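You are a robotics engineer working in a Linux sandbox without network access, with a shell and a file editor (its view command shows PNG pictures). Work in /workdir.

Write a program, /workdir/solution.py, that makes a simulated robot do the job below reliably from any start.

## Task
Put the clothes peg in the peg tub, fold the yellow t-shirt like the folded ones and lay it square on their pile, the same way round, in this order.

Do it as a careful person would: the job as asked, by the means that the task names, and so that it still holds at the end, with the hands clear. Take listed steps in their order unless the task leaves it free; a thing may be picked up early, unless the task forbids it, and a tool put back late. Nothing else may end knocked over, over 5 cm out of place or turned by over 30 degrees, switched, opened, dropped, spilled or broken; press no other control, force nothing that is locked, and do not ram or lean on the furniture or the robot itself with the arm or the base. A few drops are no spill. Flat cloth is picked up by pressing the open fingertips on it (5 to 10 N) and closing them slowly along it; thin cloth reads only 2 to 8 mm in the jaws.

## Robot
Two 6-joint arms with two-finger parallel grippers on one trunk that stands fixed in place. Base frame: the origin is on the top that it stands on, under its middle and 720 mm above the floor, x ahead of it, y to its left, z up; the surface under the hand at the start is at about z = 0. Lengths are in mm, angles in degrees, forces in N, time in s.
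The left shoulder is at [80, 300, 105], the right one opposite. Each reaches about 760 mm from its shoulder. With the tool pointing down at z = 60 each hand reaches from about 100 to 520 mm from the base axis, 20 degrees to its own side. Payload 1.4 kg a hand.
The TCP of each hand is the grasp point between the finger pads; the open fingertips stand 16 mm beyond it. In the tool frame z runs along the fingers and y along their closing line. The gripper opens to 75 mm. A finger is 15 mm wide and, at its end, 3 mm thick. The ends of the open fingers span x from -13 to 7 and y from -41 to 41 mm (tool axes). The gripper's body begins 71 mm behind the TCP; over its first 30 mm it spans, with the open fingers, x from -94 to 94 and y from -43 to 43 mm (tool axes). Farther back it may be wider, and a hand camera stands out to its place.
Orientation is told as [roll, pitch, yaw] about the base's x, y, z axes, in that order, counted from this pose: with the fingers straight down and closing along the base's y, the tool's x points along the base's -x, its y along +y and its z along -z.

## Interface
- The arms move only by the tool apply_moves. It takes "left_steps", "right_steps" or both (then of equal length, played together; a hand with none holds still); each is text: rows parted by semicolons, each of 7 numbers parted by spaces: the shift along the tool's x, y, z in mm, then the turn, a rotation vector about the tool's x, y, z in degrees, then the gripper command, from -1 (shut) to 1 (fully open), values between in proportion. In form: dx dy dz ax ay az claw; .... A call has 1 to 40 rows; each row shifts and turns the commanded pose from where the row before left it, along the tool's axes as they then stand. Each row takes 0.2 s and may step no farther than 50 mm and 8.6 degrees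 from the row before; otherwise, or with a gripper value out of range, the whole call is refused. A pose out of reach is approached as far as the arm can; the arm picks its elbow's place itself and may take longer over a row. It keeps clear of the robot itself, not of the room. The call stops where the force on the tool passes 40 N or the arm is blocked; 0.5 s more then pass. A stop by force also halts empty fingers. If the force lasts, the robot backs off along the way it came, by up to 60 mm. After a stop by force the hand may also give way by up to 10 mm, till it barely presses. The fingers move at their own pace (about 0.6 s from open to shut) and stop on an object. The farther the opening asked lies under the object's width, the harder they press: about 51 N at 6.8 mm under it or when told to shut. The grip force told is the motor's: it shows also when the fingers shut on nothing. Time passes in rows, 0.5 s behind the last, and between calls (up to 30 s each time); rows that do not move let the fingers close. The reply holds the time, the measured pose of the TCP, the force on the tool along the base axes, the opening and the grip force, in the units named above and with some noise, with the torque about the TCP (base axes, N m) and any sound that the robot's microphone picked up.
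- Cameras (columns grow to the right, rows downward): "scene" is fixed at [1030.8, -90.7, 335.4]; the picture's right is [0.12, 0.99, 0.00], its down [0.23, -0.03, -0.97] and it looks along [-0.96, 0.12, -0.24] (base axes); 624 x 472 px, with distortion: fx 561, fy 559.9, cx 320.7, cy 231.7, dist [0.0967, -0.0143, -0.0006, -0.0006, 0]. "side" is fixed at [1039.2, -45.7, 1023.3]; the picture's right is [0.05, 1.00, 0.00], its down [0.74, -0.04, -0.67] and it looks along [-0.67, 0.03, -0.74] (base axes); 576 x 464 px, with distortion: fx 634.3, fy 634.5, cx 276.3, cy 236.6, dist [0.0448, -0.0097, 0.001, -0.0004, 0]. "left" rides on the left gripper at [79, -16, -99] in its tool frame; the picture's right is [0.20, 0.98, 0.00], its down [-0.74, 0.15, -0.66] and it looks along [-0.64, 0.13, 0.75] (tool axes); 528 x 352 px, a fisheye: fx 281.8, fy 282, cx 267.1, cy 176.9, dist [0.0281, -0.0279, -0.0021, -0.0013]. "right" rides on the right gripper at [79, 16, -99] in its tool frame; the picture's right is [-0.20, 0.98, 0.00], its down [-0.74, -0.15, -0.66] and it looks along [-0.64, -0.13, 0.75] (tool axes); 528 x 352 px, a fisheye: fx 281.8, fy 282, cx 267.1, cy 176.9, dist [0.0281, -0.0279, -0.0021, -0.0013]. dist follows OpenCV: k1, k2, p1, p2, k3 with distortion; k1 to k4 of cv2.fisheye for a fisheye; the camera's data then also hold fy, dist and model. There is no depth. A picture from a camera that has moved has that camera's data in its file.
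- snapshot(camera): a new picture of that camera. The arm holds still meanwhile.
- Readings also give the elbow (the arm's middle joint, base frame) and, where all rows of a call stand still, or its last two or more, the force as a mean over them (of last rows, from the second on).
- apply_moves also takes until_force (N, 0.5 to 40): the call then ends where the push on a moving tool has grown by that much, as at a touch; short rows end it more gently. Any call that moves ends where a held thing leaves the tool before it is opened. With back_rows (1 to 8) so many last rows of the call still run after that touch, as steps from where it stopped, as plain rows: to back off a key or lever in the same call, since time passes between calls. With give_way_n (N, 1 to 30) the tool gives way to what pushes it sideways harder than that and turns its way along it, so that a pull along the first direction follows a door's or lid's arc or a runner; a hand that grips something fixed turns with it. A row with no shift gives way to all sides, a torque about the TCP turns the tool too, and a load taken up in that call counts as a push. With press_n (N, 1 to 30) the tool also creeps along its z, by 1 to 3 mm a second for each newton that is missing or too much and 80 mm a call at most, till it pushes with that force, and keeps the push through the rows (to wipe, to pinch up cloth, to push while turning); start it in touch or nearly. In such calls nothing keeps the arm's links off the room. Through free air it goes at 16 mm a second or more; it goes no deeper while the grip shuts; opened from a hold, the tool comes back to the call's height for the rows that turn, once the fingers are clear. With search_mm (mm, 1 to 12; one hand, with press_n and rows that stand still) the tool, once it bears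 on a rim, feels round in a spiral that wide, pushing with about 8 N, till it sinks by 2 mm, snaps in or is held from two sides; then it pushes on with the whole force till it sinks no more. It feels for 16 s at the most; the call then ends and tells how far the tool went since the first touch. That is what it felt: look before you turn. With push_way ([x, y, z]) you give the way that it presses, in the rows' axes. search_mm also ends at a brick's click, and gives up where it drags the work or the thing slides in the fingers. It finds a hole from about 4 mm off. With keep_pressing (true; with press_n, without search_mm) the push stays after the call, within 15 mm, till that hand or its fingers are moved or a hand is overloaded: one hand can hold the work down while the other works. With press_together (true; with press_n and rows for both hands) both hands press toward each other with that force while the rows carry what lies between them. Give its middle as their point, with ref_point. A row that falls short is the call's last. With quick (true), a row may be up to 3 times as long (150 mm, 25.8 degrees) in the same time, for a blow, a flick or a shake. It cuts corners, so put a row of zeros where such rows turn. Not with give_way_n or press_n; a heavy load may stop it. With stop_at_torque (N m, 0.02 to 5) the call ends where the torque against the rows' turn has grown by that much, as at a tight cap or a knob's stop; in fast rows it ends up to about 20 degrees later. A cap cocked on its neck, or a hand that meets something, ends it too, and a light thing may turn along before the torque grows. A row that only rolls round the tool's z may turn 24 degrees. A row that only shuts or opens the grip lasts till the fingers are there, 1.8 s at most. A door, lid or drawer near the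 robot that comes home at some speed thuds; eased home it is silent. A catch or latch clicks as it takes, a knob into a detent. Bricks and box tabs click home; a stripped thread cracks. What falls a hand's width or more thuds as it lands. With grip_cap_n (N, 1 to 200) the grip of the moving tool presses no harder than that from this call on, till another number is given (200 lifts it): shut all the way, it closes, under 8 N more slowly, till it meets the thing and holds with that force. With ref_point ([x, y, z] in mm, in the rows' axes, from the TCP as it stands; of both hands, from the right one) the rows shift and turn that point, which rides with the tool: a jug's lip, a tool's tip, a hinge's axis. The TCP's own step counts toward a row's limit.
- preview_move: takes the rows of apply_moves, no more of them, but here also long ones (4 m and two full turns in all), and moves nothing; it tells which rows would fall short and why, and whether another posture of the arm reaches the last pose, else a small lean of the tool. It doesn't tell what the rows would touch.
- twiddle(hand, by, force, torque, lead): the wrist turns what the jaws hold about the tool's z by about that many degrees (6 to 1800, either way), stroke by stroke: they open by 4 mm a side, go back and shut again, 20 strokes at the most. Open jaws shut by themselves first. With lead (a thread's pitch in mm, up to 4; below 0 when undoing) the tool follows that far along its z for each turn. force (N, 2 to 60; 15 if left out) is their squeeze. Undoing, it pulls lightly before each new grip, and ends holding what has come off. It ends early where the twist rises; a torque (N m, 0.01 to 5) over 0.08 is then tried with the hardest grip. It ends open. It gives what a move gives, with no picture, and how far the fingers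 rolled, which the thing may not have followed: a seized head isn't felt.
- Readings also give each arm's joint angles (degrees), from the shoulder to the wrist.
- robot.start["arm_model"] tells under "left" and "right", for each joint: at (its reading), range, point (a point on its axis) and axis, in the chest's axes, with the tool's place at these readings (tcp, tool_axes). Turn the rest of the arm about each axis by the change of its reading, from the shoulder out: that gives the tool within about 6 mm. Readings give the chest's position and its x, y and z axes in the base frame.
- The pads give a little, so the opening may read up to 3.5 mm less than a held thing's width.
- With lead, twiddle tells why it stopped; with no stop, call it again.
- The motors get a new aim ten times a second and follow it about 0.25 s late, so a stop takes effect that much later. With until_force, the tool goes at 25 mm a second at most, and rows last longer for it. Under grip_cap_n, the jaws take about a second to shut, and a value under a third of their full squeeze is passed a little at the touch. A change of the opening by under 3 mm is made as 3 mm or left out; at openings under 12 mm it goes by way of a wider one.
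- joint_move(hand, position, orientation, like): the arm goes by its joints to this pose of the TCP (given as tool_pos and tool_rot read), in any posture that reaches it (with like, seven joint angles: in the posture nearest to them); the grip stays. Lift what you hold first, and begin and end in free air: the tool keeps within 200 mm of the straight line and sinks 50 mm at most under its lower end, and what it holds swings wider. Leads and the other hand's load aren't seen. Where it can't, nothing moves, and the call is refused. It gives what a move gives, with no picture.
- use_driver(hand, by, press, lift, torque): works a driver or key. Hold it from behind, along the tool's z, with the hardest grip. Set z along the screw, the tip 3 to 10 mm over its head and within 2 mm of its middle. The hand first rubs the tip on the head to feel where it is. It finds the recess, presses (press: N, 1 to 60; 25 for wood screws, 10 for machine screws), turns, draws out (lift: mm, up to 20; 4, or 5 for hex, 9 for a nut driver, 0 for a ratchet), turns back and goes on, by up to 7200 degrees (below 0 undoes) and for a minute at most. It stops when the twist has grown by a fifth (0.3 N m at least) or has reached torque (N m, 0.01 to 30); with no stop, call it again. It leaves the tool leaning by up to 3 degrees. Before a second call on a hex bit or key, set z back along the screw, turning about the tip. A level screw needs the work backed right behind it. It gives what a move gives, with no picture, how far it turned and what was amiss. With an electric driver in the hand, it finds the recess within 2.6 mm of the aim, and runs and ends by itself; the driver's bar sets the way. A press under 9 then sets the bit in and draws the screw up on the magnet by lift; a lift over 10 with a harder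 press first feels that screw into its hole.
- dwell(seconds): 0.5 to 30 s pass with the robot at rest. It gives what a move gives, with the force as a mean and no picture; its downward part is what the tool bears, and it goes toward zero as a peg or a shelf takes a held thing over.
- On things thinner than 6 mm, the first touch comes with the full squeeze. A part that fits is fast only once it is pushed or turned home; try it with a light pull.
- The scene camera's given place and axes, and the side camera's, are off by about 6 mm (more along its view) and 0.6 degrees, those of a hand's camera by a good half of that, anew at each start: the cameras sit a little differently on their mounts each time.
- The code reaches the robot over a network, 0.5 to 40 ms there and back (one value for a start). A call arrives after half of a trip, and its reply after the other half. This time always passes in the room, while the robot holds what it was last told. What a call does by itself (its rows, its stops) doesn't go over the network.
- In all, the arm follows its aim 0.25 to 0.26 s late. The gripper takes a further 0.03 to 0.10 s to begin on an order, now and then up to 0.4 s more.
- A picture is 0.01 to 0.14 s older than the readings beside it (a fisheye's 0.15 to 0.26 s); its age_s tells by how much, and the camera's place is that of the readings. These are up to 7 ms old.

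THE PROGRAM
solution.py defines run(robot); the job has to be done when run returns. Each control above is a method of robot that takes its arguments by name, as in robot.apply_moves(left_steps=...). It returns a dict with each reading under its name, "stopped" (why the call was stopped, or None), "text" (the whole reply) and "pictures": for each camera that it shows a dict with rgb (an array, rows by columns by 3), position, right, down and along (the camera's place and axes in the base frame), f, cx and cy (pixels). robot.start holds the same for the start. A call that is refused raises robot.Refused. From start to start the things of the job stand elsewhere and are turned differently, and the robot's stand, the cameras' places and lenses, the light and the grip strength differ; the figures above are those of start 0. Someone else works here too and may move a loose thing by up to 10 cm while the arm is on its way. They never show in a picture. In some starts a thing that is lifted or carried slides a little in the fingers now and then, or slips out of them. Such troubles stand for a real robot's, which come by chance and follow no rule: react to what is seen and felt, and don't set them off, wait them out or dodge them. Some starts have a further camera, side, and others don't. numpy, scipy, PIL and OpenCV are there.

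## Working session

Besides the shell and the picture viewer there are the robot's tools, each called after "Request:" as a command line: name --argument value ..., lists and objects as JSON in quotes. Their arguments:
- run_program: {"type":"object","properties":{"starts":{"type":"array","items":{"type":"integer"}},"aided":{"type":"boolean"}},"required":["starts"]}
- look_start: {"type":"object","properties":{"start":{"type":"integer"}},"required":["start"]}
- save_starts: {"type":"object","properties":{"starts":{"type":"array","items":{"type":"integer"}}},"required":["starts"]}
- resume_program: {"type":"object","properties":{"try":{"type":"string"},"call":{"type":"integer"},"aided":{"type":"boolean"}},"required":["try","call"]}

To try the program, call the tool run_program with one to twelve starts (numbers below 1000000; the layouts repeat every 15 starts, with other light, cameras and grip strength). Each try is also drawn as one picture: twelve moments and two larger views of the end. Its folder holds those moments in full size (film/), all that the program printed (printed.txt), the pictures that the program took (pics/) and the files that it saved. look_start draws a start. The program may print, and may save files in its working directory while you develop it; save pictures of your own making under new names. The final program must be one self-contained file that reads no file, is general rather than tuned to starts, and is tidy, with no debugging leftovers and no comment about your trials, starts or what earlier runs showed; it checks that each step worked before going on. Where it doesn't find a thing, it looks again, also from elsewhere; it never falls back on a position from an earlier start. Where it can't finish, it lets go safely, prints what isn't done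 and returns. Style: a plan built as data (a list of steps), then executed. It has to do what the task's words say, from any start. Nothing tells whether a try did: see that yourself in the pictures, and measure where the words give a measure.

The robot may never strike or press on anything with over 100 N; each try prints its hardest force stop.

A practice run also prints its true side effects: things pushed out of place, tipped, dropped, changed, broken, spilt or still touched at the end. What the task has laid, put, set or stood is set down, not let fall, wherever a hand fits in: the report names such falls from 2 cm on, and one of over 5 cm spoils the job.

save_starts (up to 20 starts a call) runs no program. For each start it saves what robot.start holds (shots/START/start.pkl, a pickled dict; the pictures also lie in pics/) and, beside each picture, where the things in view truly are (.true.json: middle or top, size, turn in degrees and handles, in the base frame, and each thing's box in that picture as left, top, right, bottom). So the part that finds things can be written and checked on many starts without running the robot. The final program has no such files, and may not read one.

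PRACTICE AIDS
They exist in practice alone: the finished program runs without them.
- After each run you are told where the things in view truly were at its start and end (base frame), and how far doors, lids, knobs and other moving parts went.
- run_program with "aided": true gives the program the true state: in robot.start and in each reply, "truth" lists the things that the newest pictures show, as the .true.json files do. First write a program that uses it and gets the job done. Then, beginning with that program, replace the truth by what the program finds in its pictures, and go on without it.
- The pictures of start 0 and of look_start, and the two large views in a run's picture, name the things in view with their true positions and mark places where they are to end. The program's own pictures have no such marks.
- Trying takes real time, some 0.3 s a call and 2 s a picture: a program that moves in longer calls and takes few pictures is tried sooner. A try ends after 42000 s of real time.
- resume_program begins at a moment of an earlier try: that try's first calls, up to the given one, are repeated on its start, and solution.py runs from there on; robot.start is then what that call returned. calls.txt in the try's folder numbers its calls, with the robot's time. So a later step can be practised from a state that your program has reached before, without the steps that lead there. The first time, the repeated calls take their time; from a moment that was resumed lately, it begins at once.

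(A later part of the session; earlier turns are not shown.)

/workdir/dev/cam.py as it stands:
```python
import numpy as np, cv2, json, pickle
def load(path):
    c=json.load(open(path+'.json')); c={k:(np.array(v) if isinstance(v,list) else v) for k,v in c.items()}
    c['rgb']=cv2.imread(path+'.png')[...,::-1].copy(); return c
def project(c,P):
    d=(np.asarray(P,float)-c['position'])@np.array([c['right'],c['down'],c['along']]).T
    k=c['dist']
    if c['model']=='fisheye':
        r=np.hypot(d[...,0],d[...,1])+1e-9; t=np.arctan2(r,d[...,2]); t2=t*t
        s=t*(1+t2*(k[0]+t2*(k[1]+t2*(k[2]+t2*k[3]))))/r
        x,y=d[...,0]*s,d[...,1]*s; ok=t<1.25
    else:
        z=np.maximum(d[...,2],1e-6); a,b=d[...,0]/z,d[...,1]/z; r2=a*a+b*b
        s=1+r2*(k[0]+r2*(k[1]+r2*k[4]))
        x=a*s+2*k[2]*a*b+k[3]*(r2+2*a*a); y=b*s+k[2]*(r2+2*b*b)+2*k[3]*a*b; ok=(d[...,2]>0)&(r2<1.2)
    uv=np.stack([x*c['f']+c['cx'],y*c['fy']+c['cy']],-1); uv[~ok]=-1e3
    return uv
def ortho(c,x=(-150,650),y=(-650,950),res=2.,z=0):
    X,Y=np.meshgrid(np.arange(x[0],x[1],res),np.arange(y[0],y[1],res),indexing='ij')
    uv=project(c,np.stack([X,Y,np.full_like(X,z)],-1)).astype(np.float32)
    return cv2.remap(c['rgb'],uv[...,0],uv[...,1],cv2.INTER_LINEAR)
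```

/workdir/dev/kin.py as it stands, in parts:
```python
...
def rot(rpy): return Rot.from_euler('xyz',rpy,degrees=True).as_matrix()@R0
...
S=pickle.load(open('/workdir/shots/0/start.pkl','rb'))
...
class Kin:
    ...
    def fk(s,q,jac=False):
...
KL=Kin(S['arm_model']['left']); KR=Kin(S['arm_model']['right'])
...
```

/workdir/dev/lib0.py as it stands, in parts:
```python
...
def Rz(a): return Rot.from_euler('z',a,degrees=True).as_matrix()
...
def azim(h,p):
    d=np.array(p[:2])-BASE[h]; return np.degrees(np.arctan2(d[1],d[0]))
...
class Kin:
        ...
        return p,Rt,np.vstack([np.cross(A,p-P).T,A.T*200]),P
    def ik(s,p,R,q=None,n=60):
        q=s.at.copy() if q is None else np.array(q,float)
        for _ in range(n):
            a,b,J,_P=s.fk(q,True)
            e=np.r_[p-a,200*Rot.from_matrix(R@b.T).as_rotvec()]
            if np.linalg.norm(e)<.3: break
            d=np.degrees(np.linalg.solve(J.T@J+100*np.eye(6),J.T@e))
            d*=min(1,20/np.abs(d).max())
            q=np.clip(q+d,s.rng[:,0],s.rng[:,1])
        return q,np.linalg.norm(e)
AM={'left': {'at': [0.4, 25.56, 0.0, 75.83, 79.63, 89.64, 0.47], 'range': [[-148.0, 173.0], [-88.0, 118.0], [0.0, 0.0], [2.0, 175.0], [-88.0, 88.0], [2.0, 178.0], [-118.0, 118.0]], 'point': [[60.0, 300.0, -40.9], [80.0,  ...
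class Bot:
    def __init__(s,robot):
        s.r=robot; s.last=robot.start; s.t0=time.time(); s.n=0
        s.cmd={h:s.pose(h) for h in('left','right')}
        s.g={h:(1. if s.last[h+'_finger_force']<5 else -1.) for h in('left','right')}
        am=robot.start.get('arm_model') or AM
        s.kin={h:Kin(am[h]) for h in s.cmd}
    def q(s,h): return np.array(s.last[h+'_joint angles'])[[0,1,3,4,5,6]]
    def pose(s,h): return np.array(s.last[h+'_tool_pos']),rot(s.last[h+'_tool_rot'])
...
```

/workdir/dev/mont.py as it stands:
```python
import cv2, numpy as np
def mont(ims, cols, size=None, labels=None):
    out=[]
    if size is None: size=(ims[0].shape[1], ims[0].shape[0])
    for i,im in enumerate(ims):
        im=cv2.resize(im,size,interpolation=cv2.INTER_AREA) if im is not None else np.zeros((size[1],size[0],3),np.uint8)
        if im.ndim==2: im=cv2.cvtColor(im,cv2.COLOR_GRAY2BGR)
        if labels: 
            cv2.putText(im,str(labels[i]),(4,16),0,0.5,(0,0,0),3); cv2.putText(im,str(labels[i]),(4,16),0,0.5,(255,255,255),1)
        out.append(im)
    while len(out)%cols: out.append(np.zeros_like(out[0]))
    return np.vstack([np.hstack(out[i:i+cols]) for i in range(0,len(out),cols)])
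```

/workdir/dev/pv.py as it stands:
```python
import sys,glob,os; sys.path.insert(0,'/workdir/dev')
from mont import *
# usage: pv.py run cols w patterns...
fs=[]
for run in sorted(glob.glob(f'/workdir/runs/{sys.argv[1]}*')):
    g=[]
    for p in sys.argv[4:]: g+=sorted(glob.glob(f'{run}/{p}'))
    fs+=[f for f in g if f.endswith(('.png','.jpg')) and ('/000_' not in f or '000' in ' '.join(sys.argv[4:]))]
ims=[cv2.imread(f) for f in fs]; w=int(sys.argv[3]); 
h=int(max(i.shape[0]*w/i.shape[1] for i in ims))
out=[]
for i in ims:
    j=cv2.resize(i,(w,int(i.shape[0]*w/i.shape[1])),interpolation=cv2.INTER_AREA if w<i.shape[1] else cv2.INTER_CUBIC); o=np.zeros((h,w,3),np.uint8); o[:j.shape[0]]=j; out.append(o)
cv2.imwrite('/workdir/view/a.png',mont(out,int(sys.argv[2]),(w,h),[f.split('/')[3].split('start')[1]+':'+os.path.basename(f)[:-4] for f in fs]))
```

Request:
resume_program --try "007_start15" --call 5 --aided true

```text
start 15: the program ran to its end; ended at 31 s after 10 calls; force stops 0; side effects: st tee is still touched; picture: runs/008_start15/film.png
truly, at the start (base frame, mm): clothes peg middle [438.0, -93.0, 9.0], turned 17.0 degrees; tub top [285.0, -222.0, 4.0], turned 76.0 degrees; yellow t-shirt middle [300.0, 235.0, 26.0], its own corners (two of the hem, then the upper outer ends) [[351.0, 266.0, 6.0], [332.0, 216.0, 2.0], [285.0, 267.0, 1.0], [324.0, 91.0, 7.0]], the middle of its top edge [266.0, 191.0, 2.0], 21% lying open; peg tub middle [285.0, -222.0, 25.0], turned 76.0 degrees; price sign middle [363.0, -535.0, 48.0], turned 90.0 degrees; coin plate middle [415.0, -535.0, 38.0], turned 90.0 degrees; parts block middle [383.0, -535.0, 24.0], turned 90.0 degrees; centre rod middle [310.0, -535.0, 70.0], turned 90.0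 degrees; chute plate middle [475.0, -535.0, 35.0], turned 90.0 degrees; dosing wheel middle [213.0, -535.0, 21.0], turned 90.0 degrees; folded yellow t-shirt middle [216.0, 572.0, 31.0], turned 102.0 degrees; folded yellow t-shirt middle [222.0, 584.0, 52.0], turned 101.0 degrees; folded yellow t-shirt middle [220.0, 579.0, 10.0], turned 99.0 degrees; coin box middle [392.0, -661.0, 51.0], turned 105.0 degrees; domed lid middle [248.0, -665.0, 24.0], turned 90.0 degrees
truly, at the end (base frame, mm): clothes peg middle [438.0, -93.0, 9.0], turned 17.0 degrees; tub top [285.0, -222.0, 4.0], turned 76.0 degrees; yellow t-shirt middle [437.0, 148.0, 330.0], its own corners (two of the hem, then the upper outer ends) [[428.0, 29.0, 93.0], [437.0, 349.0, 156.0], [438.0, 326.0, 415.0], [423.0, -106.0, 425.0]], the middle of its top edge [439.0, 112.0, 307.0], 16% lying open
[0 0s sim 13.2] start  | l [331. 380. 249.] [17. 25.] d[0. 0. 0.] F[-0.  0. -1.] op 75.0 0.0 | r [353. 148. 554.] [ 57. 106.] d[0. 0. 0.] F[-1. -2. -4.] op 2.0 51.2
    T [[340, 190, 204], [380, 167, 45], [281, 192, 96], [355, 164, 551]] [340.0, 113.0, 341.0] 0.15 583.0
  !! no tilt right [340. 290. 545.] 64.61209370890407
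  !! unreachable over right 0 1 [59. 40.  2. 35. 91.  0.] 14
  !! unreachable over right 0 2 [61. 42.  2. 35. 91.  0.] 38
  !! unreachable over right 0 3 [63. 44.  2. 36. 90.  0.] 64
  !! unreachable over right 0 4 [65. 46.  2. 36. 90. -0.] 90
[1 19s sim 14.5] over  | l [313. 405. 254.] [23. 25.] d[ 53. -75.  -6.] F[ 1. -1.  1.] op 75.0 0.0 | r [353. 161. 554.] [ 58. 104.] d[  13. -129.    9.] F[-2. -4. -4.] op 2.0 51.1
    T [[341, 208, 212], [376, 179, 54], [284, 202, 104], [355, 174, 558]] [344.0, 124.0, 348.0] 0.14 590.0
[2 79s sim 19.4] lay  | r [ 336. -115.   71.] [33.  2.] d[ 6. 15.  1.] F[4. 1. 2.] op 2.0 50.7
    T [[316, 214, 2], [374, 216, 2], [268, 338, 1], [324, -121, 44]] [290.0, 101.0, 2.0] 0.38 63.0
[4 82s] snap ('side', 'scene')
[5 97s sim 21.2] over  | l [274. 319.  30.] [5. 0.] d[3. 1. 2.] F[2. 1. 3.] op 45.1 0.0
    T [[316, 214, 2], [374, 216, 2], [268, 338, 1], [324, -121, 44]] [290.0, 101.0, 2.0] 0.38 63.0
[6 109s sim 22.4] press  | l [273. 318.  22.] [ 5. -0.] d[ 2.  0. -6.] F[1. 1. 3.] op 45.1 0.0
    T [[316, 214, 2], [374, 216, 2], [267, 338, 1], [324, -121, 44]] [290.0, 101.0, 2.0] 0.38 62.0
[7 179s sim 27.3] pinch  | l [273. 317.  20.] [ 5. -0.] d[ 0. -1. -2.] F[0. 1. 6.] op 4.8 50.4
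    T [[317, 214, 1], [374, 216, 2], [267, 326, 0], [324, -121, 44]] [286.0, 105.0, 2.0] 0.38 62.0
[8 230s sim 30.9] lift  | l [414. 319. 430.] [-0. 64.] d[ -6.  -1. -10.] F[-1. -0. -2.] op 4.5 51.1 | r [ 417. -107.  438.] [21. 65.] d[-3.  3. -2.] F[-0. -0. -3.] op 2.0 51.5
    T [[438, 29, 92], [443, 349, 155], [438, 326, 415], [423, -106, 425]] [437.0, 112.0, 307.0] 0.16 457.0
[10 233s] snap ('side', 'scene')
```

```bash
cd /workdir; python3 dev/pv.py 008 2 700 'pics/*'
```

```text
(no output)
```

View /workdir/view/a.png

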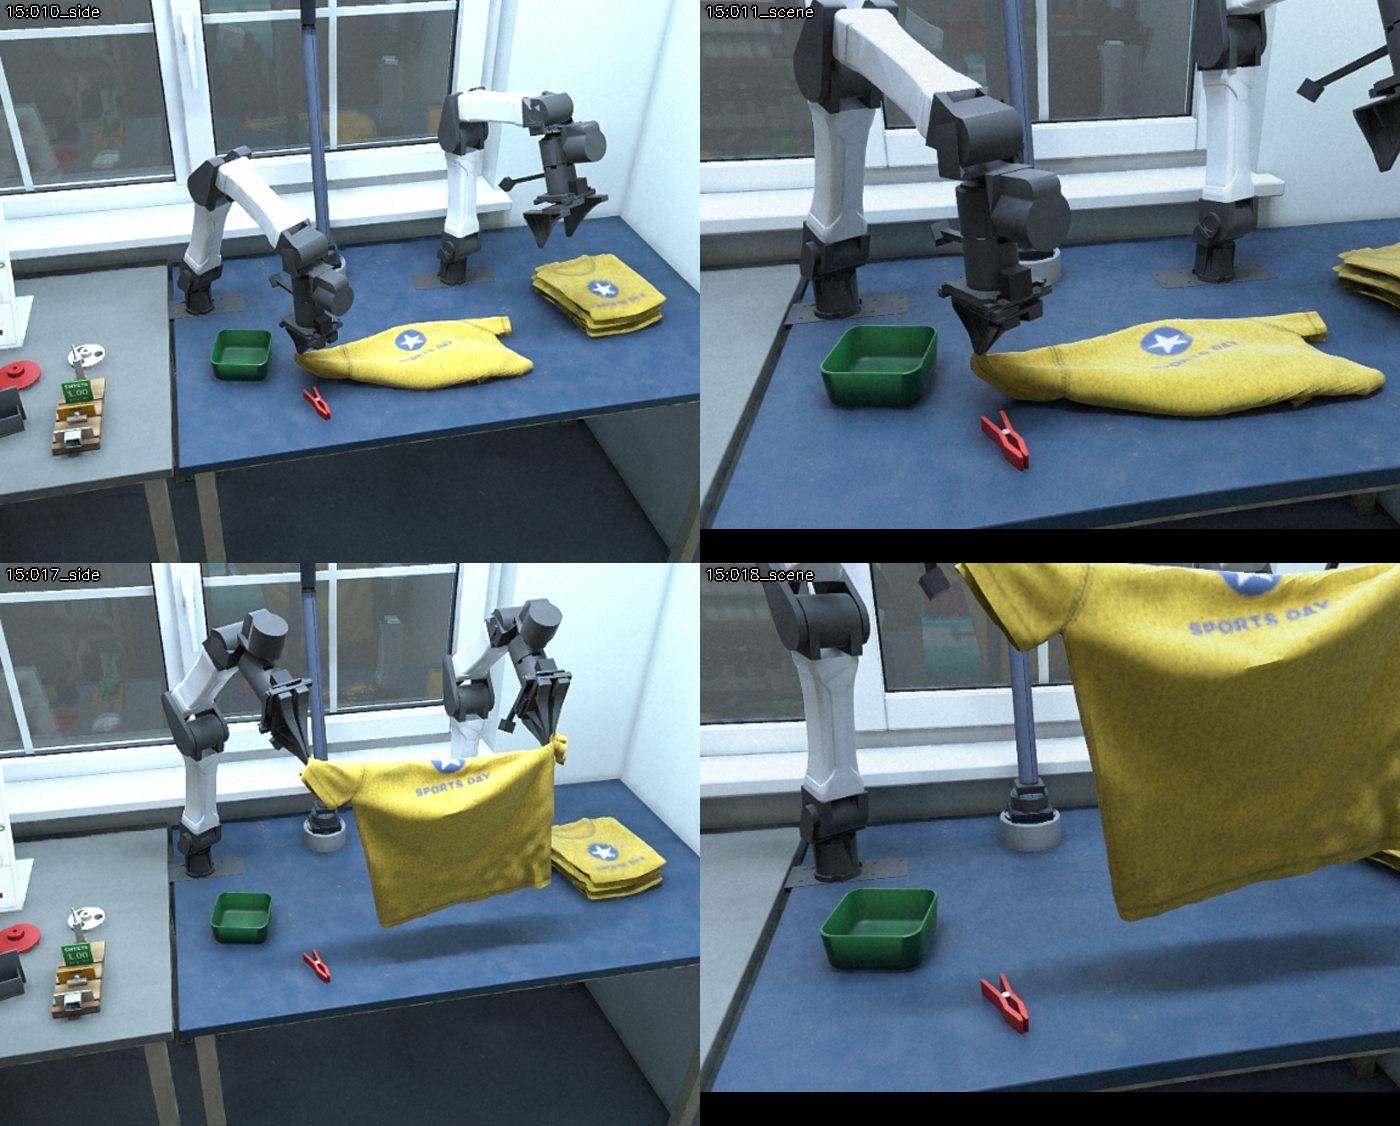

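```bash
cd /workdir; cat > dev/looks.py <<'E'
import sys; sys.path.insert(0,'/workdir/dev')
from kin import *; from cam import *
import cv2
c=load('/workdir/shots/0/pics/000_left')
p,R=np.array(S['left_tool_pos']),rot(S['left_tool_rot'])
CP=R.T@(c['position']-p); CR=R.T@np.array([c['right'],c['down'],c['along']]).T
print(CP,CR)
mask=np.ones((352,528),np.uint8)
cv2.fillPoly(mask,[np.array([(185,115),(195,200),(185,295),(315,285),(320,200),(335,140),(440,285),(440,352),(90,352),(55,250)])],0)
def cam(q):
    p,R,J,P=KL.fk(q,True); M=R@CR
    return dict(c,position=p+R@CP,right=M[:,0],down=M[:,1],along=M[:,2]),p,R,P
def score(q,G):
    k,p,R,P=cam(q)
    if p[2]<150 or k['position'][2]<150 or min(P[2:,0].min(),p[0],k['position'][0])<-20: return -1
    pts=np.vstack([P[2:],p,k['position']])
    if np.hypot(pts[:,0],pts[:,1]).min()<110: return -1
    uv=project(k,G); ok=(uv[:,0]>8)&(uv[:,0]<520)&(uv[:,1]>5)&(uv[:,1]<345)
    u=uv[ok].astype(int); ok[ok]=mask[u[:,1],u[:,0]]>0
    d=k['position']-G; cs=d[:,2]/np.linalg.norm(d,axis=1)
    return (ok*cs**.5).mean()
from scipy.optimize import differential_evolution as de
for name,xr,yr in [('all',(80,520),(-250,250)),('half',(80,500),(0,260)),('pile',(100,400),(420,720))]:
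    X,Y=np.meshgrid(np.linspace(*xr,12),np.linspace(*yr,12)); G=np.stack([X.ravel(),Y.ravel(),0*X.ravel()],1)
    for seed in range(3):
        r=de(lambda q:-score(q,G),[(a+6,b-6) for a,b in KL.rng],seed=seed,maxiter=60,popsize=15,tol=1e-3,polish=False)
        k,p,R,P=cam(r.x); print(name,round(-r.fun,2),'q',np.round(r.x),'tcp',np.round(p),'cam',np.round(k['position']),'along',np.round(k['along'],2))
E
python3 dev/looks.py
```

```text
[  78.49504615  -16.69233889 -100.45936269] [[ 2.00919913e-01 -7.39045069e-01 -6.43001185e-01]
 [ 9.79569267e-01  1.52056295e-01  1.31353537e-01]
 [ 6.78440537e-04 -6.56303108e-01  7.54515682e-01]]
all 0.87 q [-1. -8. 71. 81. 45. 87.] tcp [327. 157. 400.] cam [263. 170. 510.] along [ 0.5  -0.06 -0.86]
all 0.87 q [  5. -16.  72.  78.  55.  97.] tcp [302. 147. 418.] cam [232. 149. 525.] along [ 0.54  0.03 -0.84]
all 0.87 q [  0. -11.  70.  82.  49.  91.] tcp [316. 155. 410.] cam [249. 163. 520.] along [ 0.52 -0.02 -0.85]
half 0.96 q [  6. -21.  85.  81.  70.  85.] tcp [286. 176. 334.] cam [220. 143. 440.] along [ 0.51  0.3  -0.81]
half 0.96 q [ 16. -17.  84.  82.  76.  91.] tcp [288. 151. 316.] cam [231. 113. 425.] along [ 0.44  0.34 -0.83]
half 0.96 q [ 10. -21.  84.  81.  72.  86.] tcp [283. 168. 339.] cam [215. 134. 443.] along [ 0.53  0.3  -0.79]
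pile 0.97 q [-82. -16.  64.  81.  70.  86.] tcp [193. 536. 428.] cam [221. 445. 514.] along [-0.26  0.7  -0.66]
pile 0.97 q [-72. -16.  64.  82.  81.  91.] tcp [208. 537. 420.] cam [245. 447. 505.] along [-0.32  0.69 -0.65]
pile 0.97 q [-75.  -9.  64.  79.  75.  85.] tcp [223. 570. 394.] cam [251. 483. 484.] along [-0.26  0.68 -0.69]
```

```bash
cd /workdir; python3 - <<'E'
s=open('dev/lib0.py').read()
head=s[:s.index('class Bot:')]
head=head.replace('''    def ik(s,p,R,q=None,n=60):''','''    def near(s,p,R,q,margin=4):
        lo,hi=s.rng[:,0]+margin,s.rng[:,1]-margin; lo[2]=14; lo[4]=15; hi[4]=165
        q=np.clip(np.array(q,float),lo,hi); w=np.array([1,1,1,.08,.08,.08])
        for _ in range(60):
            a,b,J,_P=s.fk(q,True)
            e=np.r_[p-a,200*Rot.from_matrix(R@b.T).as_rotvec()]*w; J=J*w[:,None]
            free=np.ones(6,bool)
            for _2 in range(3):
                K=J*free; d=np.degrees(np.linalg.solve(K.T@K+10*np.eye(6),K.T@e))
                hit=((q<=lo+1e-6)&(d<0))|((q>=hi-1e-6)&(d>0))
                if not (hit&free).any(): break
                free&=~hit
            d*=min(1,15/(np.abs(d).max()+1e-9)); q2=np.clip(q+d,lo,hi)
            done=np.abs(q2-q).max()<.03; q=q2
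            if done: break
        return q
    def ik(s,p,R,q=None,n=60):''')
body='''
def orient(hd,tilt=0,side=0): return Rz(hd)@rot([0,-tilt,0])@Rz(side)
def W(p=None,hd=None,tilt=0,g=None,q=None,R=None,side=0): return dict(p=p,hd=hd,tilt=tilt,g=g,q=q,R=R,side=side)
def wrap(a): return (a+180)%360-180
def G(mm): return mm/37.5-1
LOG=open('log.txt','w')
def say(*a): print(*a,file=LOG,flush=True)
class Bot:
    def __init__(s,robot):
        s.r=robot; s.last=robot.start; s.t0=time.time(); s.n=0; s.rec=[]
        s.cmd={h:s.pose(h) for h in('left','right')}
        s.g={h:(G(s.last[h+'_opening']) if s.last[h+'_finger_force']<5 else -1.) for h in('left','right')}
        am=robot.start.get('arm_model') or AM
        s.kin={h:Kin(am[h]) for h in s.cmd}; s.things={}; s.note()
    def note(s):
        for t in s.last.get('truth',[]) or []:
            n=t['name']
            if n.startswith('folded'): n+=str(int(t['centre'][2]//21))
            s.things[n]=t
    def q(s,h): return np.array(s.last[h+'_joint angles'])[[0,1,3,4,5,6]]
    def pose(s,h): return np.array(s.last[h+'_tool_pos']),rot(s.last[h+'_tool_rot'])
    def ang(s,h,R=None):
        R=s.cmd[h][1] if R is None else R
        y=R[:,1]; hd=np.degrees(np.arctan2(-y[0],y[1])); z=Rz(-hd)@R[:,2]
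        return hd,np.degrees(np.arctan2(z[0],-z[2]))
    def log(s,tag='',hands=('left','right')):
        L=s.last; s.note(); I=lambda v:str(np.round(v).astype(int).tolist()).replace(' ','')
        t=s.shirt()
        say(f"[{s.n} {time.time()-s.t0:.0f}s sim {L['clock']}] {tag}",L['stopped'] or '', *[l for l in L['text'].split('\\n') if not l.startswith(('left_','right_','left joints','right joints','chest','clock'))],
          *[f"| {h[0]} {I(L[h+'_tool_pos'])} {I(s.ang(h,s.pose(h)[1]))} d{I(s.pose(h)[0]-s.cmd[h][0])} F{I(L[h+'_ft_force'])} op {L[h+'_opening']} {L[h+'_finger_force']:.0f}" for h in hands],
          *(['T',I(t['own_corners']),I(t['neck']),t['lies_open'],t['top_z']] if t else []))
    def shirt(s): return s.things.get('yellow t-shirt')
    def corner(s,i): return np.array(s.shirt()['own_corners'][i] if i<4 else s.shirt()['neck'])
    def mintilt(s,h,p,hd,t0=0):
        for t in np.arange(t0,135,5):
            q,e=s.kin[h].ik(np.array(p,float),orient(hd,t),s.seed(h,p,hd))
            if e<1 and abs(q[3])<84 and q[2]>25 and abs(q[5])<114: return t
        say('  !! no tilt',h,p,hd); return 90
    def seed(s,h,p,hd):
        sg=-1 if h=='left' else 1; a=azim(h,p)
        return np.array([sg*a,25,75,70,90,-sg*np.clip(wrap(hd-a),-110,110)])
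    def go(s,tag='',speed=45,tail=0,sync=True,**kw):
        ways={h:kw.pop(h) for h in('left','right') if h in kw}
        rows={h:[] for h in ways}; q={h:s.kin[h].near(*s.cmd[h],s.q(h),0) for h in ways}
        lim=(148,25.5) if kw.get('quick') else (49.5,8.5)
        for i in range(len(next(iter(ways.values())))):
            seg={}; n=1
            for h in ways:
                w=ways[h][i]; a,A=s.cmd[h]; K=s.kin[h]
                if w['g'] is not None: s.g[h]=w['g']
                if w['q'] is not None: q1=np.array(w['q'],float); p,R=K.fk(q1)
                else:
                    p=a if w['p'] is None else np.array(w['p'],float)
                    R=w['R'] if w['R'] is not None else A if w['hd'] is None else orient(azim(h,p) if isinstance(w['hd'],str) else w['hd'],w['tilt'],w['side'])
                    q1=K.near(p,R,q[h]); p1,R1=K.fk(q1)
                    if np.linalg.norm(p1-p)>5: say('  !! short',tag,h,i,np.round(p1-p))
                    if np.linalg.norm(p1-p)>.5 or Rot.from_matrix(R1.T@R).magnitude()>.01: p,R=p1,R1
                seg[h]=(a,A,q[h],p,R,q1,w['q'] is not None)
                n=max(n,np.linalg.norm(p-a)/speed,np.degrees(Rot.from_matrix(A.T@R).magnitude())/lim[1])
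            n=int(np.ceil(n))
            while True:
                new={}
                for h in ways:
                    a,A,q0,p,R,q1,joint=seg[h]; K=s.kin[h]; c,C=a,A; new[h]=[]
                    for k in range(1,n+1):
                        f=k/n; qq=q0+(q1-q0)*f; d,D=K.fk(qq)
                        if k==n: d,D=p,R
                        elif not joint: d,D=K.fk(K.near(a+(p-a)*f,D,qq,2))
                        new[h].append([*(C.T@(d-c)),*np.degrees(Rot.from_matrix(C.T@D).as_rotvec()),s.g[h]]); c,C=d,D
                m=max(max(np.linalg.norm(r[:3])/lim[0],np.linalg.norm(r[3:6])/lim[1]) for h in ways for r in new[h])
                if m<=1 or n>60: break
                n+=1
            for h in ways: rows[h]+=new[h]; s.cmd[h]=seg[h][3:5]; q[h]=seg[h][5]
        for h in ways: rows[h]+=[[0]*6+[s.g[h]]]*tail
        N=len(next(iter(rows.values())))
        for k in range(0,N,40):
            a={h+'_steps':'; '.join(' '.join(f'{v:.3f}' for v in r) for r in rows[h][k:k+40]) for h in ways}
            s.last=s.r.apply_moves(**a,**kw); s.n+=1
            if s.last['stopped']: break
        s.log(tag,list(ways))
        for h in ways:
            if sync or s.last['stopped']: s.cmd[h]=s.pose(h)
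        return s.last
    def snap(s,*cams):
        out=[]
        for c in cams:
            r=s.r.snapshot(camera=c); s.n+=1; out.append(r['pictures'][c]); s.last={**s.last,'truth':r.get('truth')}; s.note()
            s.rec.append(dict(cam=c,pic=out[-1],read={k:v for k,v in s.last.items() if k not in('pictures',)}))
        say(f'[{s.n} {time.time()-s.t0:.0f}s] snap',cams)
        return out
'''
open('dev/lib2.py','w').write(head+body)
E
cat > dev/e5.py <<'E'
def mir(q): return np.array(q,float)
def run(robot):
    b=Bot(robot); b.log('start'); rng=np.random.default_rng(1)
    park={'left':[-50,-20,70,70,90,0],'right':[-50,-20,70,70,90,0]}
    looks=[[0,-11,70,80,49,91],[16,-17,84,80,76,91],[45,-15,70,80,85,95],[60,0,75,80,120,-85],[30,-10,70,80,130,-90],[-20,0,80,80,60,80],[35,0,85,82,90,0],[20,15,78,78,90,40],[50,15,78,70,75,-40],[10,-20,100,80,90,0],[30,30,50,70,60,60],[25,-11,70,80,49,91]]
    b.go('park',left=[W(q=park['left'])],right=[W(q=park['right'])])
    b.snap('scene','side')
    for h in ('left','right'):
        for q in looks:
            p,R=b.kin[h].fk(q)
            if p[2]<140: say('skip',q,p); continue
            b.go('look',**{h:[W(q=q)]},tail=3); b.snap(h)
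        b.go('park',**{h:[W(q=park[h])]})
    pickle.dump(dict(rec=b.rec,start=robot.start),open('rec.pkl','wb'))
    for h,xy,hd in [('left',(130,130),-60),('left',(480,380),0),('right',(480,-300),0),('right',(130,-130),0)]:
        c=np.array(b.shirt()['centre'][:2])
        if np.linalg.norm(c-xy)<170: continue
        b.go('over',**{h:[W((*xy,150),hd,0,G(40)),W((*xy,30),hd,0)]})
        for z in range(24,0,-4): b.go(f'z{z}',**{h:[W((*xy,z),hd,0)]},sync=False,tail=2)
        b.go('up',**{h:[W((*xy,150),hd,0)]})
E
cat dev/lib2.py dev/e5.py > solution.py
```

```text
(no output)
```

Request:
run_program --starts '[15,12,18]'

```text
start 15: the program crashed; ended at 93 s after 53 calls; force stops 0; side effects: none; picture: runs/009_start15/film.png
truly, at the start (base frame, mm): clothes peg middle [438.0, -93.0, 9.0], turned 17.0 degrees; tub top [285.0, -222.0, 4.0], turned 76.0 degrees; yellow t-shirt middle [300.0, 235.0, 26.0], its own corners (two of the hem, then the upper outer ends) [[351.0, 266.0, 6.0], [332.0, 216.0, 2.0], [285.0, 267.0, 1.0], [324.0, 91.0, 7.0]], the middle of its top edge [266.0, 191.0, 2.0], 21% lying open; peg tub middle [285.0, -222.0, 25.0], turned 76.0 degrees; price sign middle [363.0, -535.0, 48.0], turned 90.0 degrees; coin plate middle [415.0, -535.0, 38.0], turned 90.0 degrees; parts block middle [383.0, -535.0, 24.0], turned 90.0 degrees; centre rod middle [310.0, -535.0, 70.0], turned 90.0 degrees; chute plate middle [475.0, -535.0, 35.0], turned 90.0 degrees; dosing wheel middle [213.0, -535.0, 21.0], turned 90.0 degrees; folded yellow t-shirt middle [216.0, 572.0, 31.0], turned 102.0 degrees; folded yellow t-shirt middle [222.0, 584.0, 52.0], turned 101.0 degrees; folded yellow t-shirt middle [220.0, 579.0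, 10.0], turned 99.0 degrees; coin box middle [392.0, -661.0, 51.0], turned 105.0 degrees; domed lid middle [248.0, -665.0, 24.0], turned 90.0 degrees
truly, at the end (base frame, mm): clothes peg middle [438.0, -93.0, 9.0], turned 17.0 degrees; tub top [285.0, -222.0, 4.0], turned 76.0 degrees; yellow t-shirt middle [300.0, 235.0, 26.0], its own corners (two of the hem, then the upper outer ends) [[351.0, 266.0, 6.0], [332.0, 216.0, 2.0], [285.0, 267.0, 1.0], [324.0, 91.0, 7.0]], the middle of its top edge [266.0, 191.0, 2.0], 21% lying open; folded yellow t-shirt middle [222.0, 584.0, 52.0], turned 101.0 degrees; centre rod middle [310.0, -535.0, 70.0], turned 90.0 degrees; folded yellow t-shirt middle [216.0, 572.0, 31.0], turned 102.0 degrees; price sign middle [363.0, -535.0, 48.0], turned 90.0 degrees; dosing wheel middle [213.0, -535.0, 21.0], turned 90.0 degrees; folded yellow t-shirt middle [220.0, 579.0, 10.0], turned 99.0 degrees; coin plate middle [415.0, -535.0, 38.0], turned 90.0 degrees; domed lid middle [248.0, -665.0, 24.0], turned 90.0 degrees; parts block middle [383.0, -535.0, 24.0], turned 90.0 degrees; coin box middle [392.0, -661.0, 51.0], turned 105.0 degrees; chute plate middle [475.0, -535.0, 35.0], turned 90.0 degrees
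Traceback (most recent call last):
  File "solution.py", line 164, in run
    c=np.array(b.shirt()['centre'][:2])
               ~~~~~~~~~^^^^^^^^^^
TypeError: 'NoneType' object is not subscriptable

start 12: the program crashed; ended at 93 s after 53 calls; force stops 0; side effects: none; picture: runs/009_start12/film.png
truly, at the start (base frame, mm): clothes peg middle [420.0, -144.0, 9.0], turned -140.0 degrees; tub top [239.0, -137.0, 4.0], turned 77.0 degrees; yellow t-shirt middle [257.0, 174.0, 26.0], its own corners (two of the hem, then the upper outer ends) [[303.0, 212.0, 6.0], [292.0, 160.0, 2.0], [238.0, 203.0, 1.0], [302.0, 35.0, 7.0]], the middle of its top edge [230.0, 126.0, 2.0], 20% lying open; peg tub middle [239.0, -137.0, 25.0], turned 77.0 degrees; price sign middle [363.0, -535.0, 48.0], turned 90.0 degrees; coin plate middle [415.0, -535.0, 38.0], turned 90.0 degrees; parts block middle [383.0, -535.0, 24.0], turned 90.0 degrees; centre rod middle [310.0, -535.0, 70.0], turned 90.0 degrees; chute plate middle [475.0, -535.0, 35.0], turned 90.0 degrees; dosing wheel middle [213.0, -535.0, 21.0], turned 90.0 degrees; folded yellow t-shirt middle [204.0, 546.0, 31.0], turned 112.0 degrees; folded yellow t-shirt middle [208.0, 552.0, 52.0], turned 111.0 degrees; folded yellow t-shirt middle [207.0, 551.0, 10.0], turned 109.0 degrees; coin box middle [392.0, -661.0, 51.0], turned 105.0 degrees; domed lid middle [248.0, -665.0, 24.0], turned 90.0 degrees
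truly, at the end (base frame, mm): clothes peg middle [420.0, -144.0, 9.0], turned -140.0 degrees; tub top [239.0, -137.0, 4.0], turned 77.0 degrees; yellow t-shirt middle [257.0, 174.0, 26.0], its own corners (two of the hem, then the upper outer ends) [[303.0, 212.0, 6.0], [292.0, 160.0, 2.0], [238.0, 203.0, 1.0], [302.0, 35.0, 7.0]], the middle of its top edge [230.0, 126.0, 2.0], 20% lying open; folded yellow t-shirt middle [208.0, 552.0, 52.0], turned 111.0 degrees; folded yellow t-shirt middle [204.0, 546.0, 31.0], turned 112.0 degrees; centre rod middle [310.0, -535.0, 70.0], turned 90.0 degrees; folded yellow t-shirt middle [207.0, 551.0, 10.0], turned 109.0 degrees; price sign middle [363.0, -535.0, 48.0], turned 90.0 degrees; dosing wheel middle [213.0, -535.0, 21.0], turned 90.0 degrees; coin plate middle [415.0, -535.0, 38.0], turned 90.0 degrees; domed lid middle [248.0, -665.0, 24.0], turned 90.0 degrees; parts block middle [383.0, -535.0, 24.0], turned 90.0 degrees; coin box middle [392.0, -661.0, 51.0], turned 105.0 degrees; chute plate middle [475.0, -535.0, 35.0], turned 90.0 degrees
Traceback (most recent call last):
  File "solution.py", line 164, in run
    c=np.array(b.shirt()['centre'][:2])
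               ~~~~~~~~~^^^^^^^^^^
TypeError: 'NoneType' object is not subscriptable

start 18: the program crashed; ended at 93 s after 53 calls; force stops 0; side effects: none; picture: runs/009_start18/film.png
truly, at the start (base frame, mm): clothes peg middle [292.0, -249.0, 9.0], turned -141.0 degrees; tub top [304.0, -72.0, 4.0], turned 103.0 degrees; yellow t-shirt middle [313.0, 272.0, 26.0], its own corners (two of the hem, then the upper outer ends) [[365.0, 302.0, 6.0], [345.0, 252.0, 2.0], [300.0, 304.0, 1.0], [333.0, 128.0, 7.0]], the middle of its top edge [278.0, 229.0, 2.0], 20% lying open; price sign middle [363.0, -535.0, 48.0], turned 90.0 degrees; coin plate middle [415.0, -535.0, 38.0], turned 90.0 degrees; parts block middle [383.0, -535.0, 24.0], turned 90.0 degrees; chute plate middle [475.0, -535.0, 35.0], turned 90.0 degrees; centre rod middle [310.0, -535.0, 70.0], turned 90.0 degrees; peg tub middle [304.0, -72.0, 25.0], turned 103.0 degrees; folded yellow t-shirt middle [198.0, 532.0, 52.0], turned 85.0 degrees; folded yellow t-shirt middle [194.0, 530.0, 31.0], turned 86.0 degrees; dosing wheel middle [213.0, -535.0, 21.0], turned 90.0 degrees; folded yellow t-shirt middle [200.0, 538.0, 10.0], turned 83.0 degrees; coin box middle [392.0, -661.0, 51.0], turned 105.0 degrees; domed lid middle [248.0, -665.0, 24.0], turned 90.0 degrees
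truly, at the end (base frame, mm): clothes peg middle [292.0, -249.0, 9.0], turned -141.0 degrees; tub top [304.0, -72.0, 4.0], turned 103.0 degrees; yellow t-shirt middle [313.0, 272.0, 26.0], its own corners (two of the hem, then the upper outer ends) [[365.0, 302.0, 6.0], [345.0, 252.0, 2.0], [300.0, 304.0, 1.0], [333.0, 128.0, 7.0]], the middle of its top edge [278.0, 229.0, 2.0], 20% lying open; centre rod middle [310.0, -535.0, 70.0], turned 90.0 degrees; folded yellow t-shirt middle [198.0, 532.0, 52.0], turned 85.0 degrees; price sign middle [363.0, -535.0, 48.0], turned 90.0 degrees; folded yellow t-shirt middle [194.0, 530.0, 31.0], turned 86.0 degrees; dosing wheel middle [213.0, -535.0, 21.0], turned 90.0 degrees; folded yellow t-shirt middle [200.0, 538.0, 10.0], turned 83.0 degrees; coin plate middle [415.0, -535.0, 38.0], turned 90.0 degrees; domed lid middle [248.0, -665.0, 24.0], turned 90.0 degrees; parts block middle [383.0, -535.0, 24.0], turned 90.0 degrees; coin box middle [392.0, -661.0, 51.0], turned 105.0 degrees; chute plate middle [475.0, -535.0, 35.0], turned 90.0 degrees
Traceback (most recent call last):
  File "solution.py", line 164, in run
    c=np.array(b.shirt()['centre'][:2])
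               ~~~~~~~~~^^^^^^^^^^
TypeError: 'NoneType' object is not subscriptable
```

```bash
cd /workdir; ls runs/009_start15; python3 dev/pv.py 009_start15 4 440 'pics/*left.png' 'pics/0[0-3]*right.png'; sed -n 1,12p runs/009_start15/log.txt
```

```text
calls.txt
film
film.png
log.txt
pics
printed.txt
rec.pkl
solution.py
[0 0s sim 0.0] start  | l [398,296,114] [0,-1] d[0,0,0] F[0,0,0] op 75.0 0 | r [396,-297,121] [0,-2] d[0,0,0] F[-1,0,0] op 75.0 0
[1 2s sim 2.8] park  | l [231,501,395] [50,60] d[0,-2,-4] F[0,0,-1] op 75.0 0 | r [232,-500,394] [-50,60] d[2,3,-5] F[-1,-2,3] op 75.0 0
[3 4s] snap ('scene', 'side')
[4 6s sim 6.8] look  | l [323,160,415] [91,-49] d[1,2,2] F[0,1,-2] op 75.0 0
[5 7s] snap ('left',)
[6 9s sim 8.6] look  | l [294,147,321] [75,-18] d[0,0,1] F[1,0,2] op 75.0 0
[7 10s] snap ('left',)
[8 11s sim 10.3] look  | l [219,55,387] [52,-14] d[-3,-1,1] F[0,1,-1] op 75.0 0
[9 12s] snap ('left',)
[10 16s sim 16.3] look  | l [326,86,312] [-145,-31] d[1,3,0] F[1,1,1] op 75.0 0
[11 18s] snap ('left',)
[12 19s sim 18.7] look  | l [364,285,404] [-121,-48] d[2,-3,-2] F[0,-1,1] op 75.0 0
```

View /workdir/view/a.png

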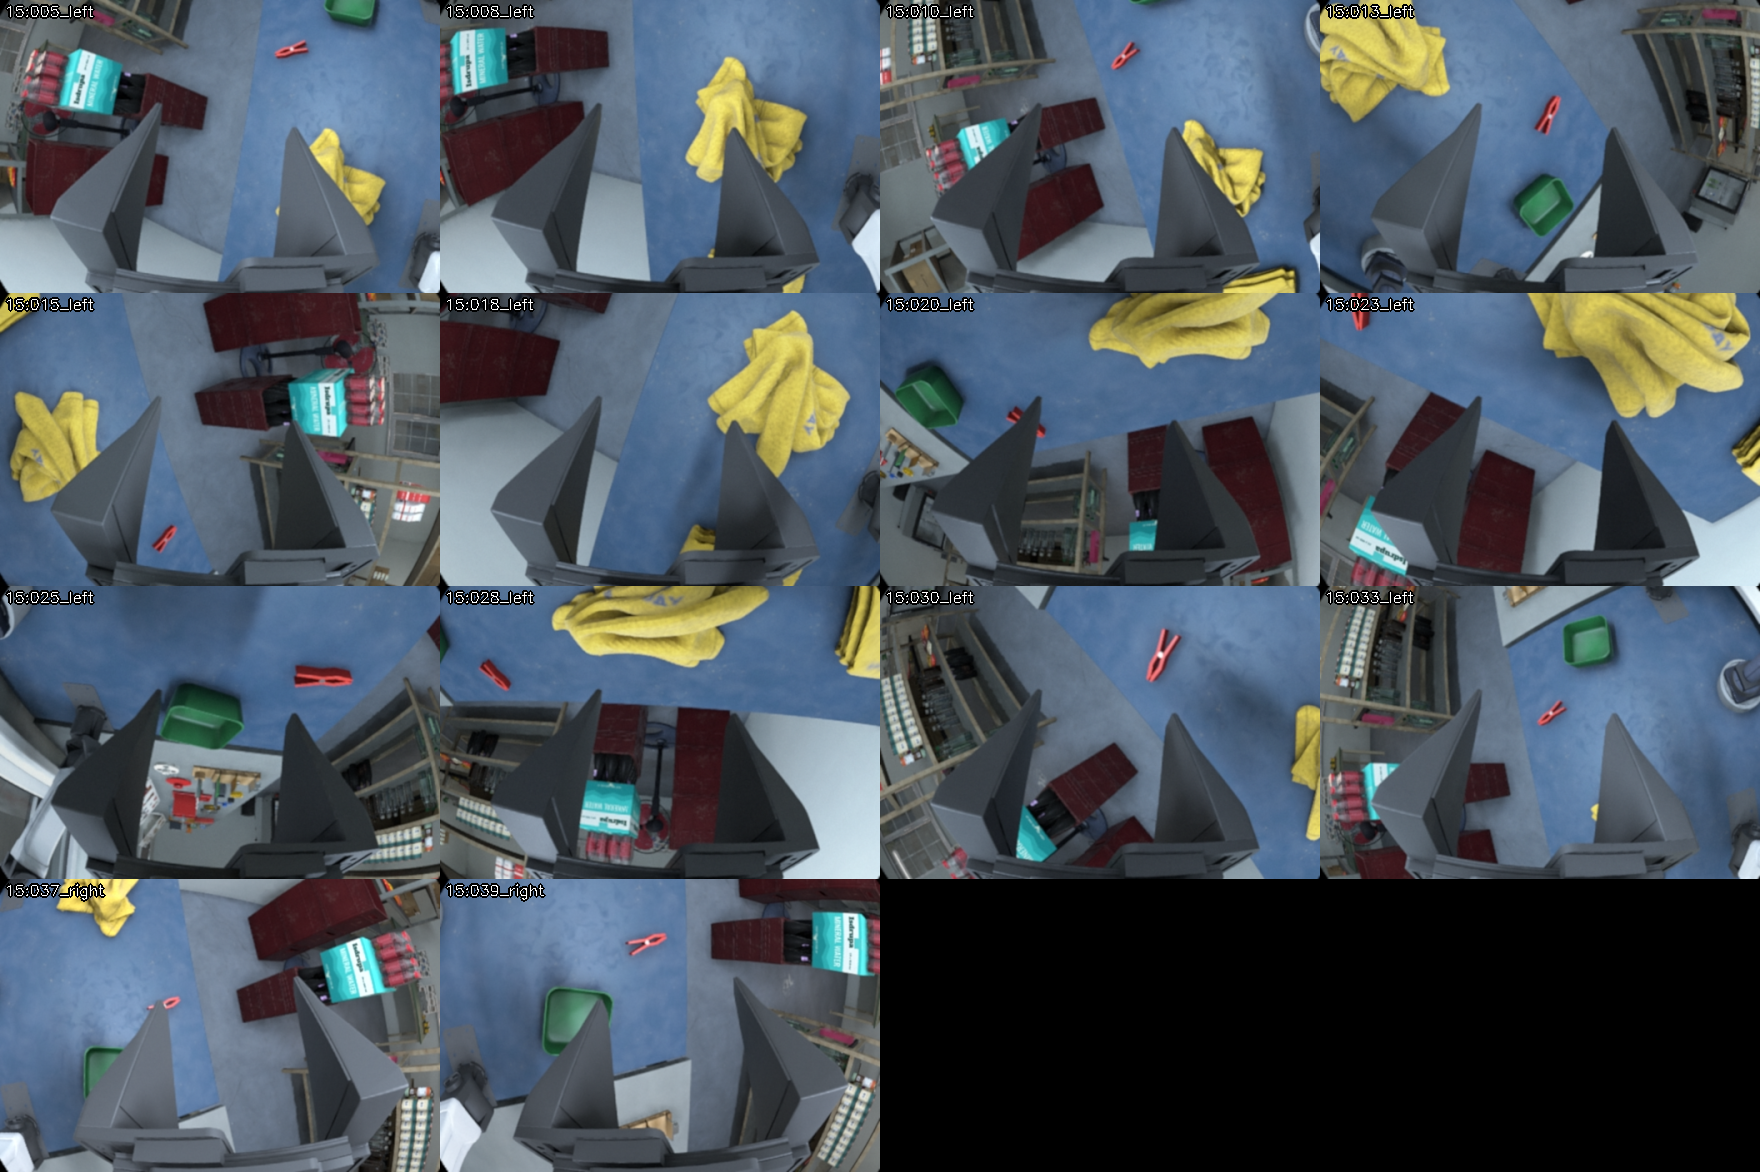

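```bash
cd /workdir; cat > dev/chk1.py <<'E'
import sys; sys.path.insert(0,'/workdir/dev')
from cam import *
def rays(c,uv):
    uv=np.asarray(uv,float); x=(uv[...,0]-c['cx'])/c['f']; y=(uv[...,1]-c['cy'])/c['fy']; k=c['dist']
    if c['model']=='fisheye':
        r=np.hypot(x,y)+1e-9; t=r.copy()
        for _ in range(8): t2=t*t; t=r/(1+t2*(k[0]+t2*(k[1]+t2*(k[2]+t2*k[3]))))
        d=np.stack([np.sin(t)*x/r,np.sin(t)*y/r,np.cos(t)],-1)
    else:
        a,b=x.copy(),y.copy()
        for _ in range(10):
            r2=a*a+b*b; s=1+r2*(k[0]+r2*(k[1]+r2*k[4]))
            a,b=(x-2*k[2]*a*b-k[3]*(r2+2*a*a))/s,(y-k[2]*(r2+2*b*b)-2*k[3]*a*b)/s
        d=np.stack([a,b,np.ones_like(a)],-1); d/=np.linalg.norm(d,axis=-1,keepdims=True)
    return d@np.array([c['right'],c['down'],c['along']])
if __name__=='__main__':
  for s,peg in [(15,(438,-93,9)),(12,(420,-144,9)),(18,(292,-249,9))]:
    D=pickle.load(open(f'/workdir/runs/009_start{s}/rec.pkl','rb')); out=[]
    for r in D['rec']:
        c=r['pic']; im=c['rgb'].astype(int); m=((im[...,0]>1.8*im[...,1])&(im[...,0]>1.6*im[...,2])&(im[...,0]>70)).astype(np.uint8)
        uv=project(c,np.array([peg]))[0]
        n,l,st,ce=cv2.connectedComponentsWithStats(cv2.dilate(m,np.ones((3,3))))
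        best=[(np.linalg.norm(ce[i]-uv),i) for i in range(1,n) if st[i,4]>60]
        if not best or min(best)[0]>40: continue
        d=rays(c,ce[min(best)[1]]); P=c['position']+d*(9-c['position'][2])/d[2]
        out.append(f"{r['cam'][:2]}{np.round(P[:2]-peg[:2]).astype(int).tolist()}({min(best)[0]:.0f}px)")
    print(s,*out)
E
python3 dev/chk1.py
```

```text
15 sc[2, 6](5px) si[-8, 4](3px) le[-3, -6](3px) le[0, -8](4px) le[1, -4](2px) le[1, -5](2px) le[32, 4](17px) le[15, -4](11px) le[1, -4](2px) le[-1, -5](2px) le[-1, -2](2px) le[1, -3](1px) ri[18, 6](9px) ri[-4, 0](2px) ri[11, -7](5px) ri[15, -17](15px) ri[-21, -2](15px) ri[-16, -5](10px) ri[-16, 0](14px) ri[41, 8](38px) ri[-33, -6](16px) ri[0, -4](3px) ri[8, -5](4px)
12 sc[-16, -13](11px) si[4, -4](2px) le[22, -27](14px) le[19, -43](20px) le[-2, -41](18px) le[44, -31](18px) le[23, -54](19px) le[47, -17](33px) le[6, -47](22px) le[55, -61](20px) le[13, -26](19px) le[21, -37](16px) ri[-20, -9](13px) ri[5, 1](2px) ri[3, -14](10px) ri[10, 7](8px) ri[-6, -22](17px) ri[-7, -13](15px) ri[-15, -25](17px) ri[-15, -4](12px) ri[-18, -5](9px)
18 sc[23, -1](8px) si[-9, -7](7px) le[-19, 17](11px) le[-22, 40](19px) le[-24, 15](13px) le[-13, 4](8px) le[-16, 11](8px) ri[2, 7](5px) ri[9, 10](8px) ri[-1, 1](1px) ri[-13, -18](13px) ri[8, -4](6px) ri[23, 22](30px) ri[7, 4](8px) ri[12, 8](12px)
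```

```bash
cd /workdir; cat > dev/e6.py <<'E'
def run(robot):
    b=Bot(robot); b.log('start')
    for h,xy,hd,tl in [('left',(110,100),-60,0),('left',(490,380),0,15),('right',(480,-300),0,10),('right',(110,-130),0,0),('right',(480,40),0,35),('right',(480,40),90,35)]:
        b.go('over',**{h:[W((*xy,170),hd,tl,G(40)),W((*xy,36),hd,tl)]})
        o=[]
        for z in range(28,-3,-5):
            L=b.go(f'z{z}',**{h:[W((*xy,z),hd,tl)]},sync=False,tail=2); o.append(f"{z}:{L[h+'_tool_pos'][2]:.0f}/{L[h+'_ft_force'][2]:.0f}")
            if L['stopped']: break
        b.go('up',**{h:[W((*xy,30),hd,tl)]},sync=False)
        R=b.cmd[h][1]; t0=b.last['clock']
        L=b.go('press',**{h:[W()]*6},press_n=6,push_way=list(R.T@[0,0,-1]))
        o.append(f"press {L[h+'_tool_pos']} {L[h+'_ft_force'][2]} t{L['clock']-t0:.1f}")
        L=b.go('rest',**{h:[W()]*2}); o.append(f"rest {L[h+'_tool_pos'][2]} {L[h+'_ft_force'][2]}")
        L=b.go('up',**{h:[W((*xy,100),hd,tl)]}); o.append(f"up {L[h+'_tool_pos'][2]}")
        b.go('up',**{h:[W((*xy,170),hd,tl)]})
        if h=='left': b.go('up',left=[W((300,330,250),'r',0)])
        print(h,xy,*o)
    L=robot.apply_moves(left_steps='0 0 -49 0 0 1 1;'*9+'0 0 -49 0 0 0 1'); print(L['text'][-500:],L['stopped'],L.keys())
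E
cat dev/lib2.py dev/e6.py > solution.py
```

```text
(no output)
```

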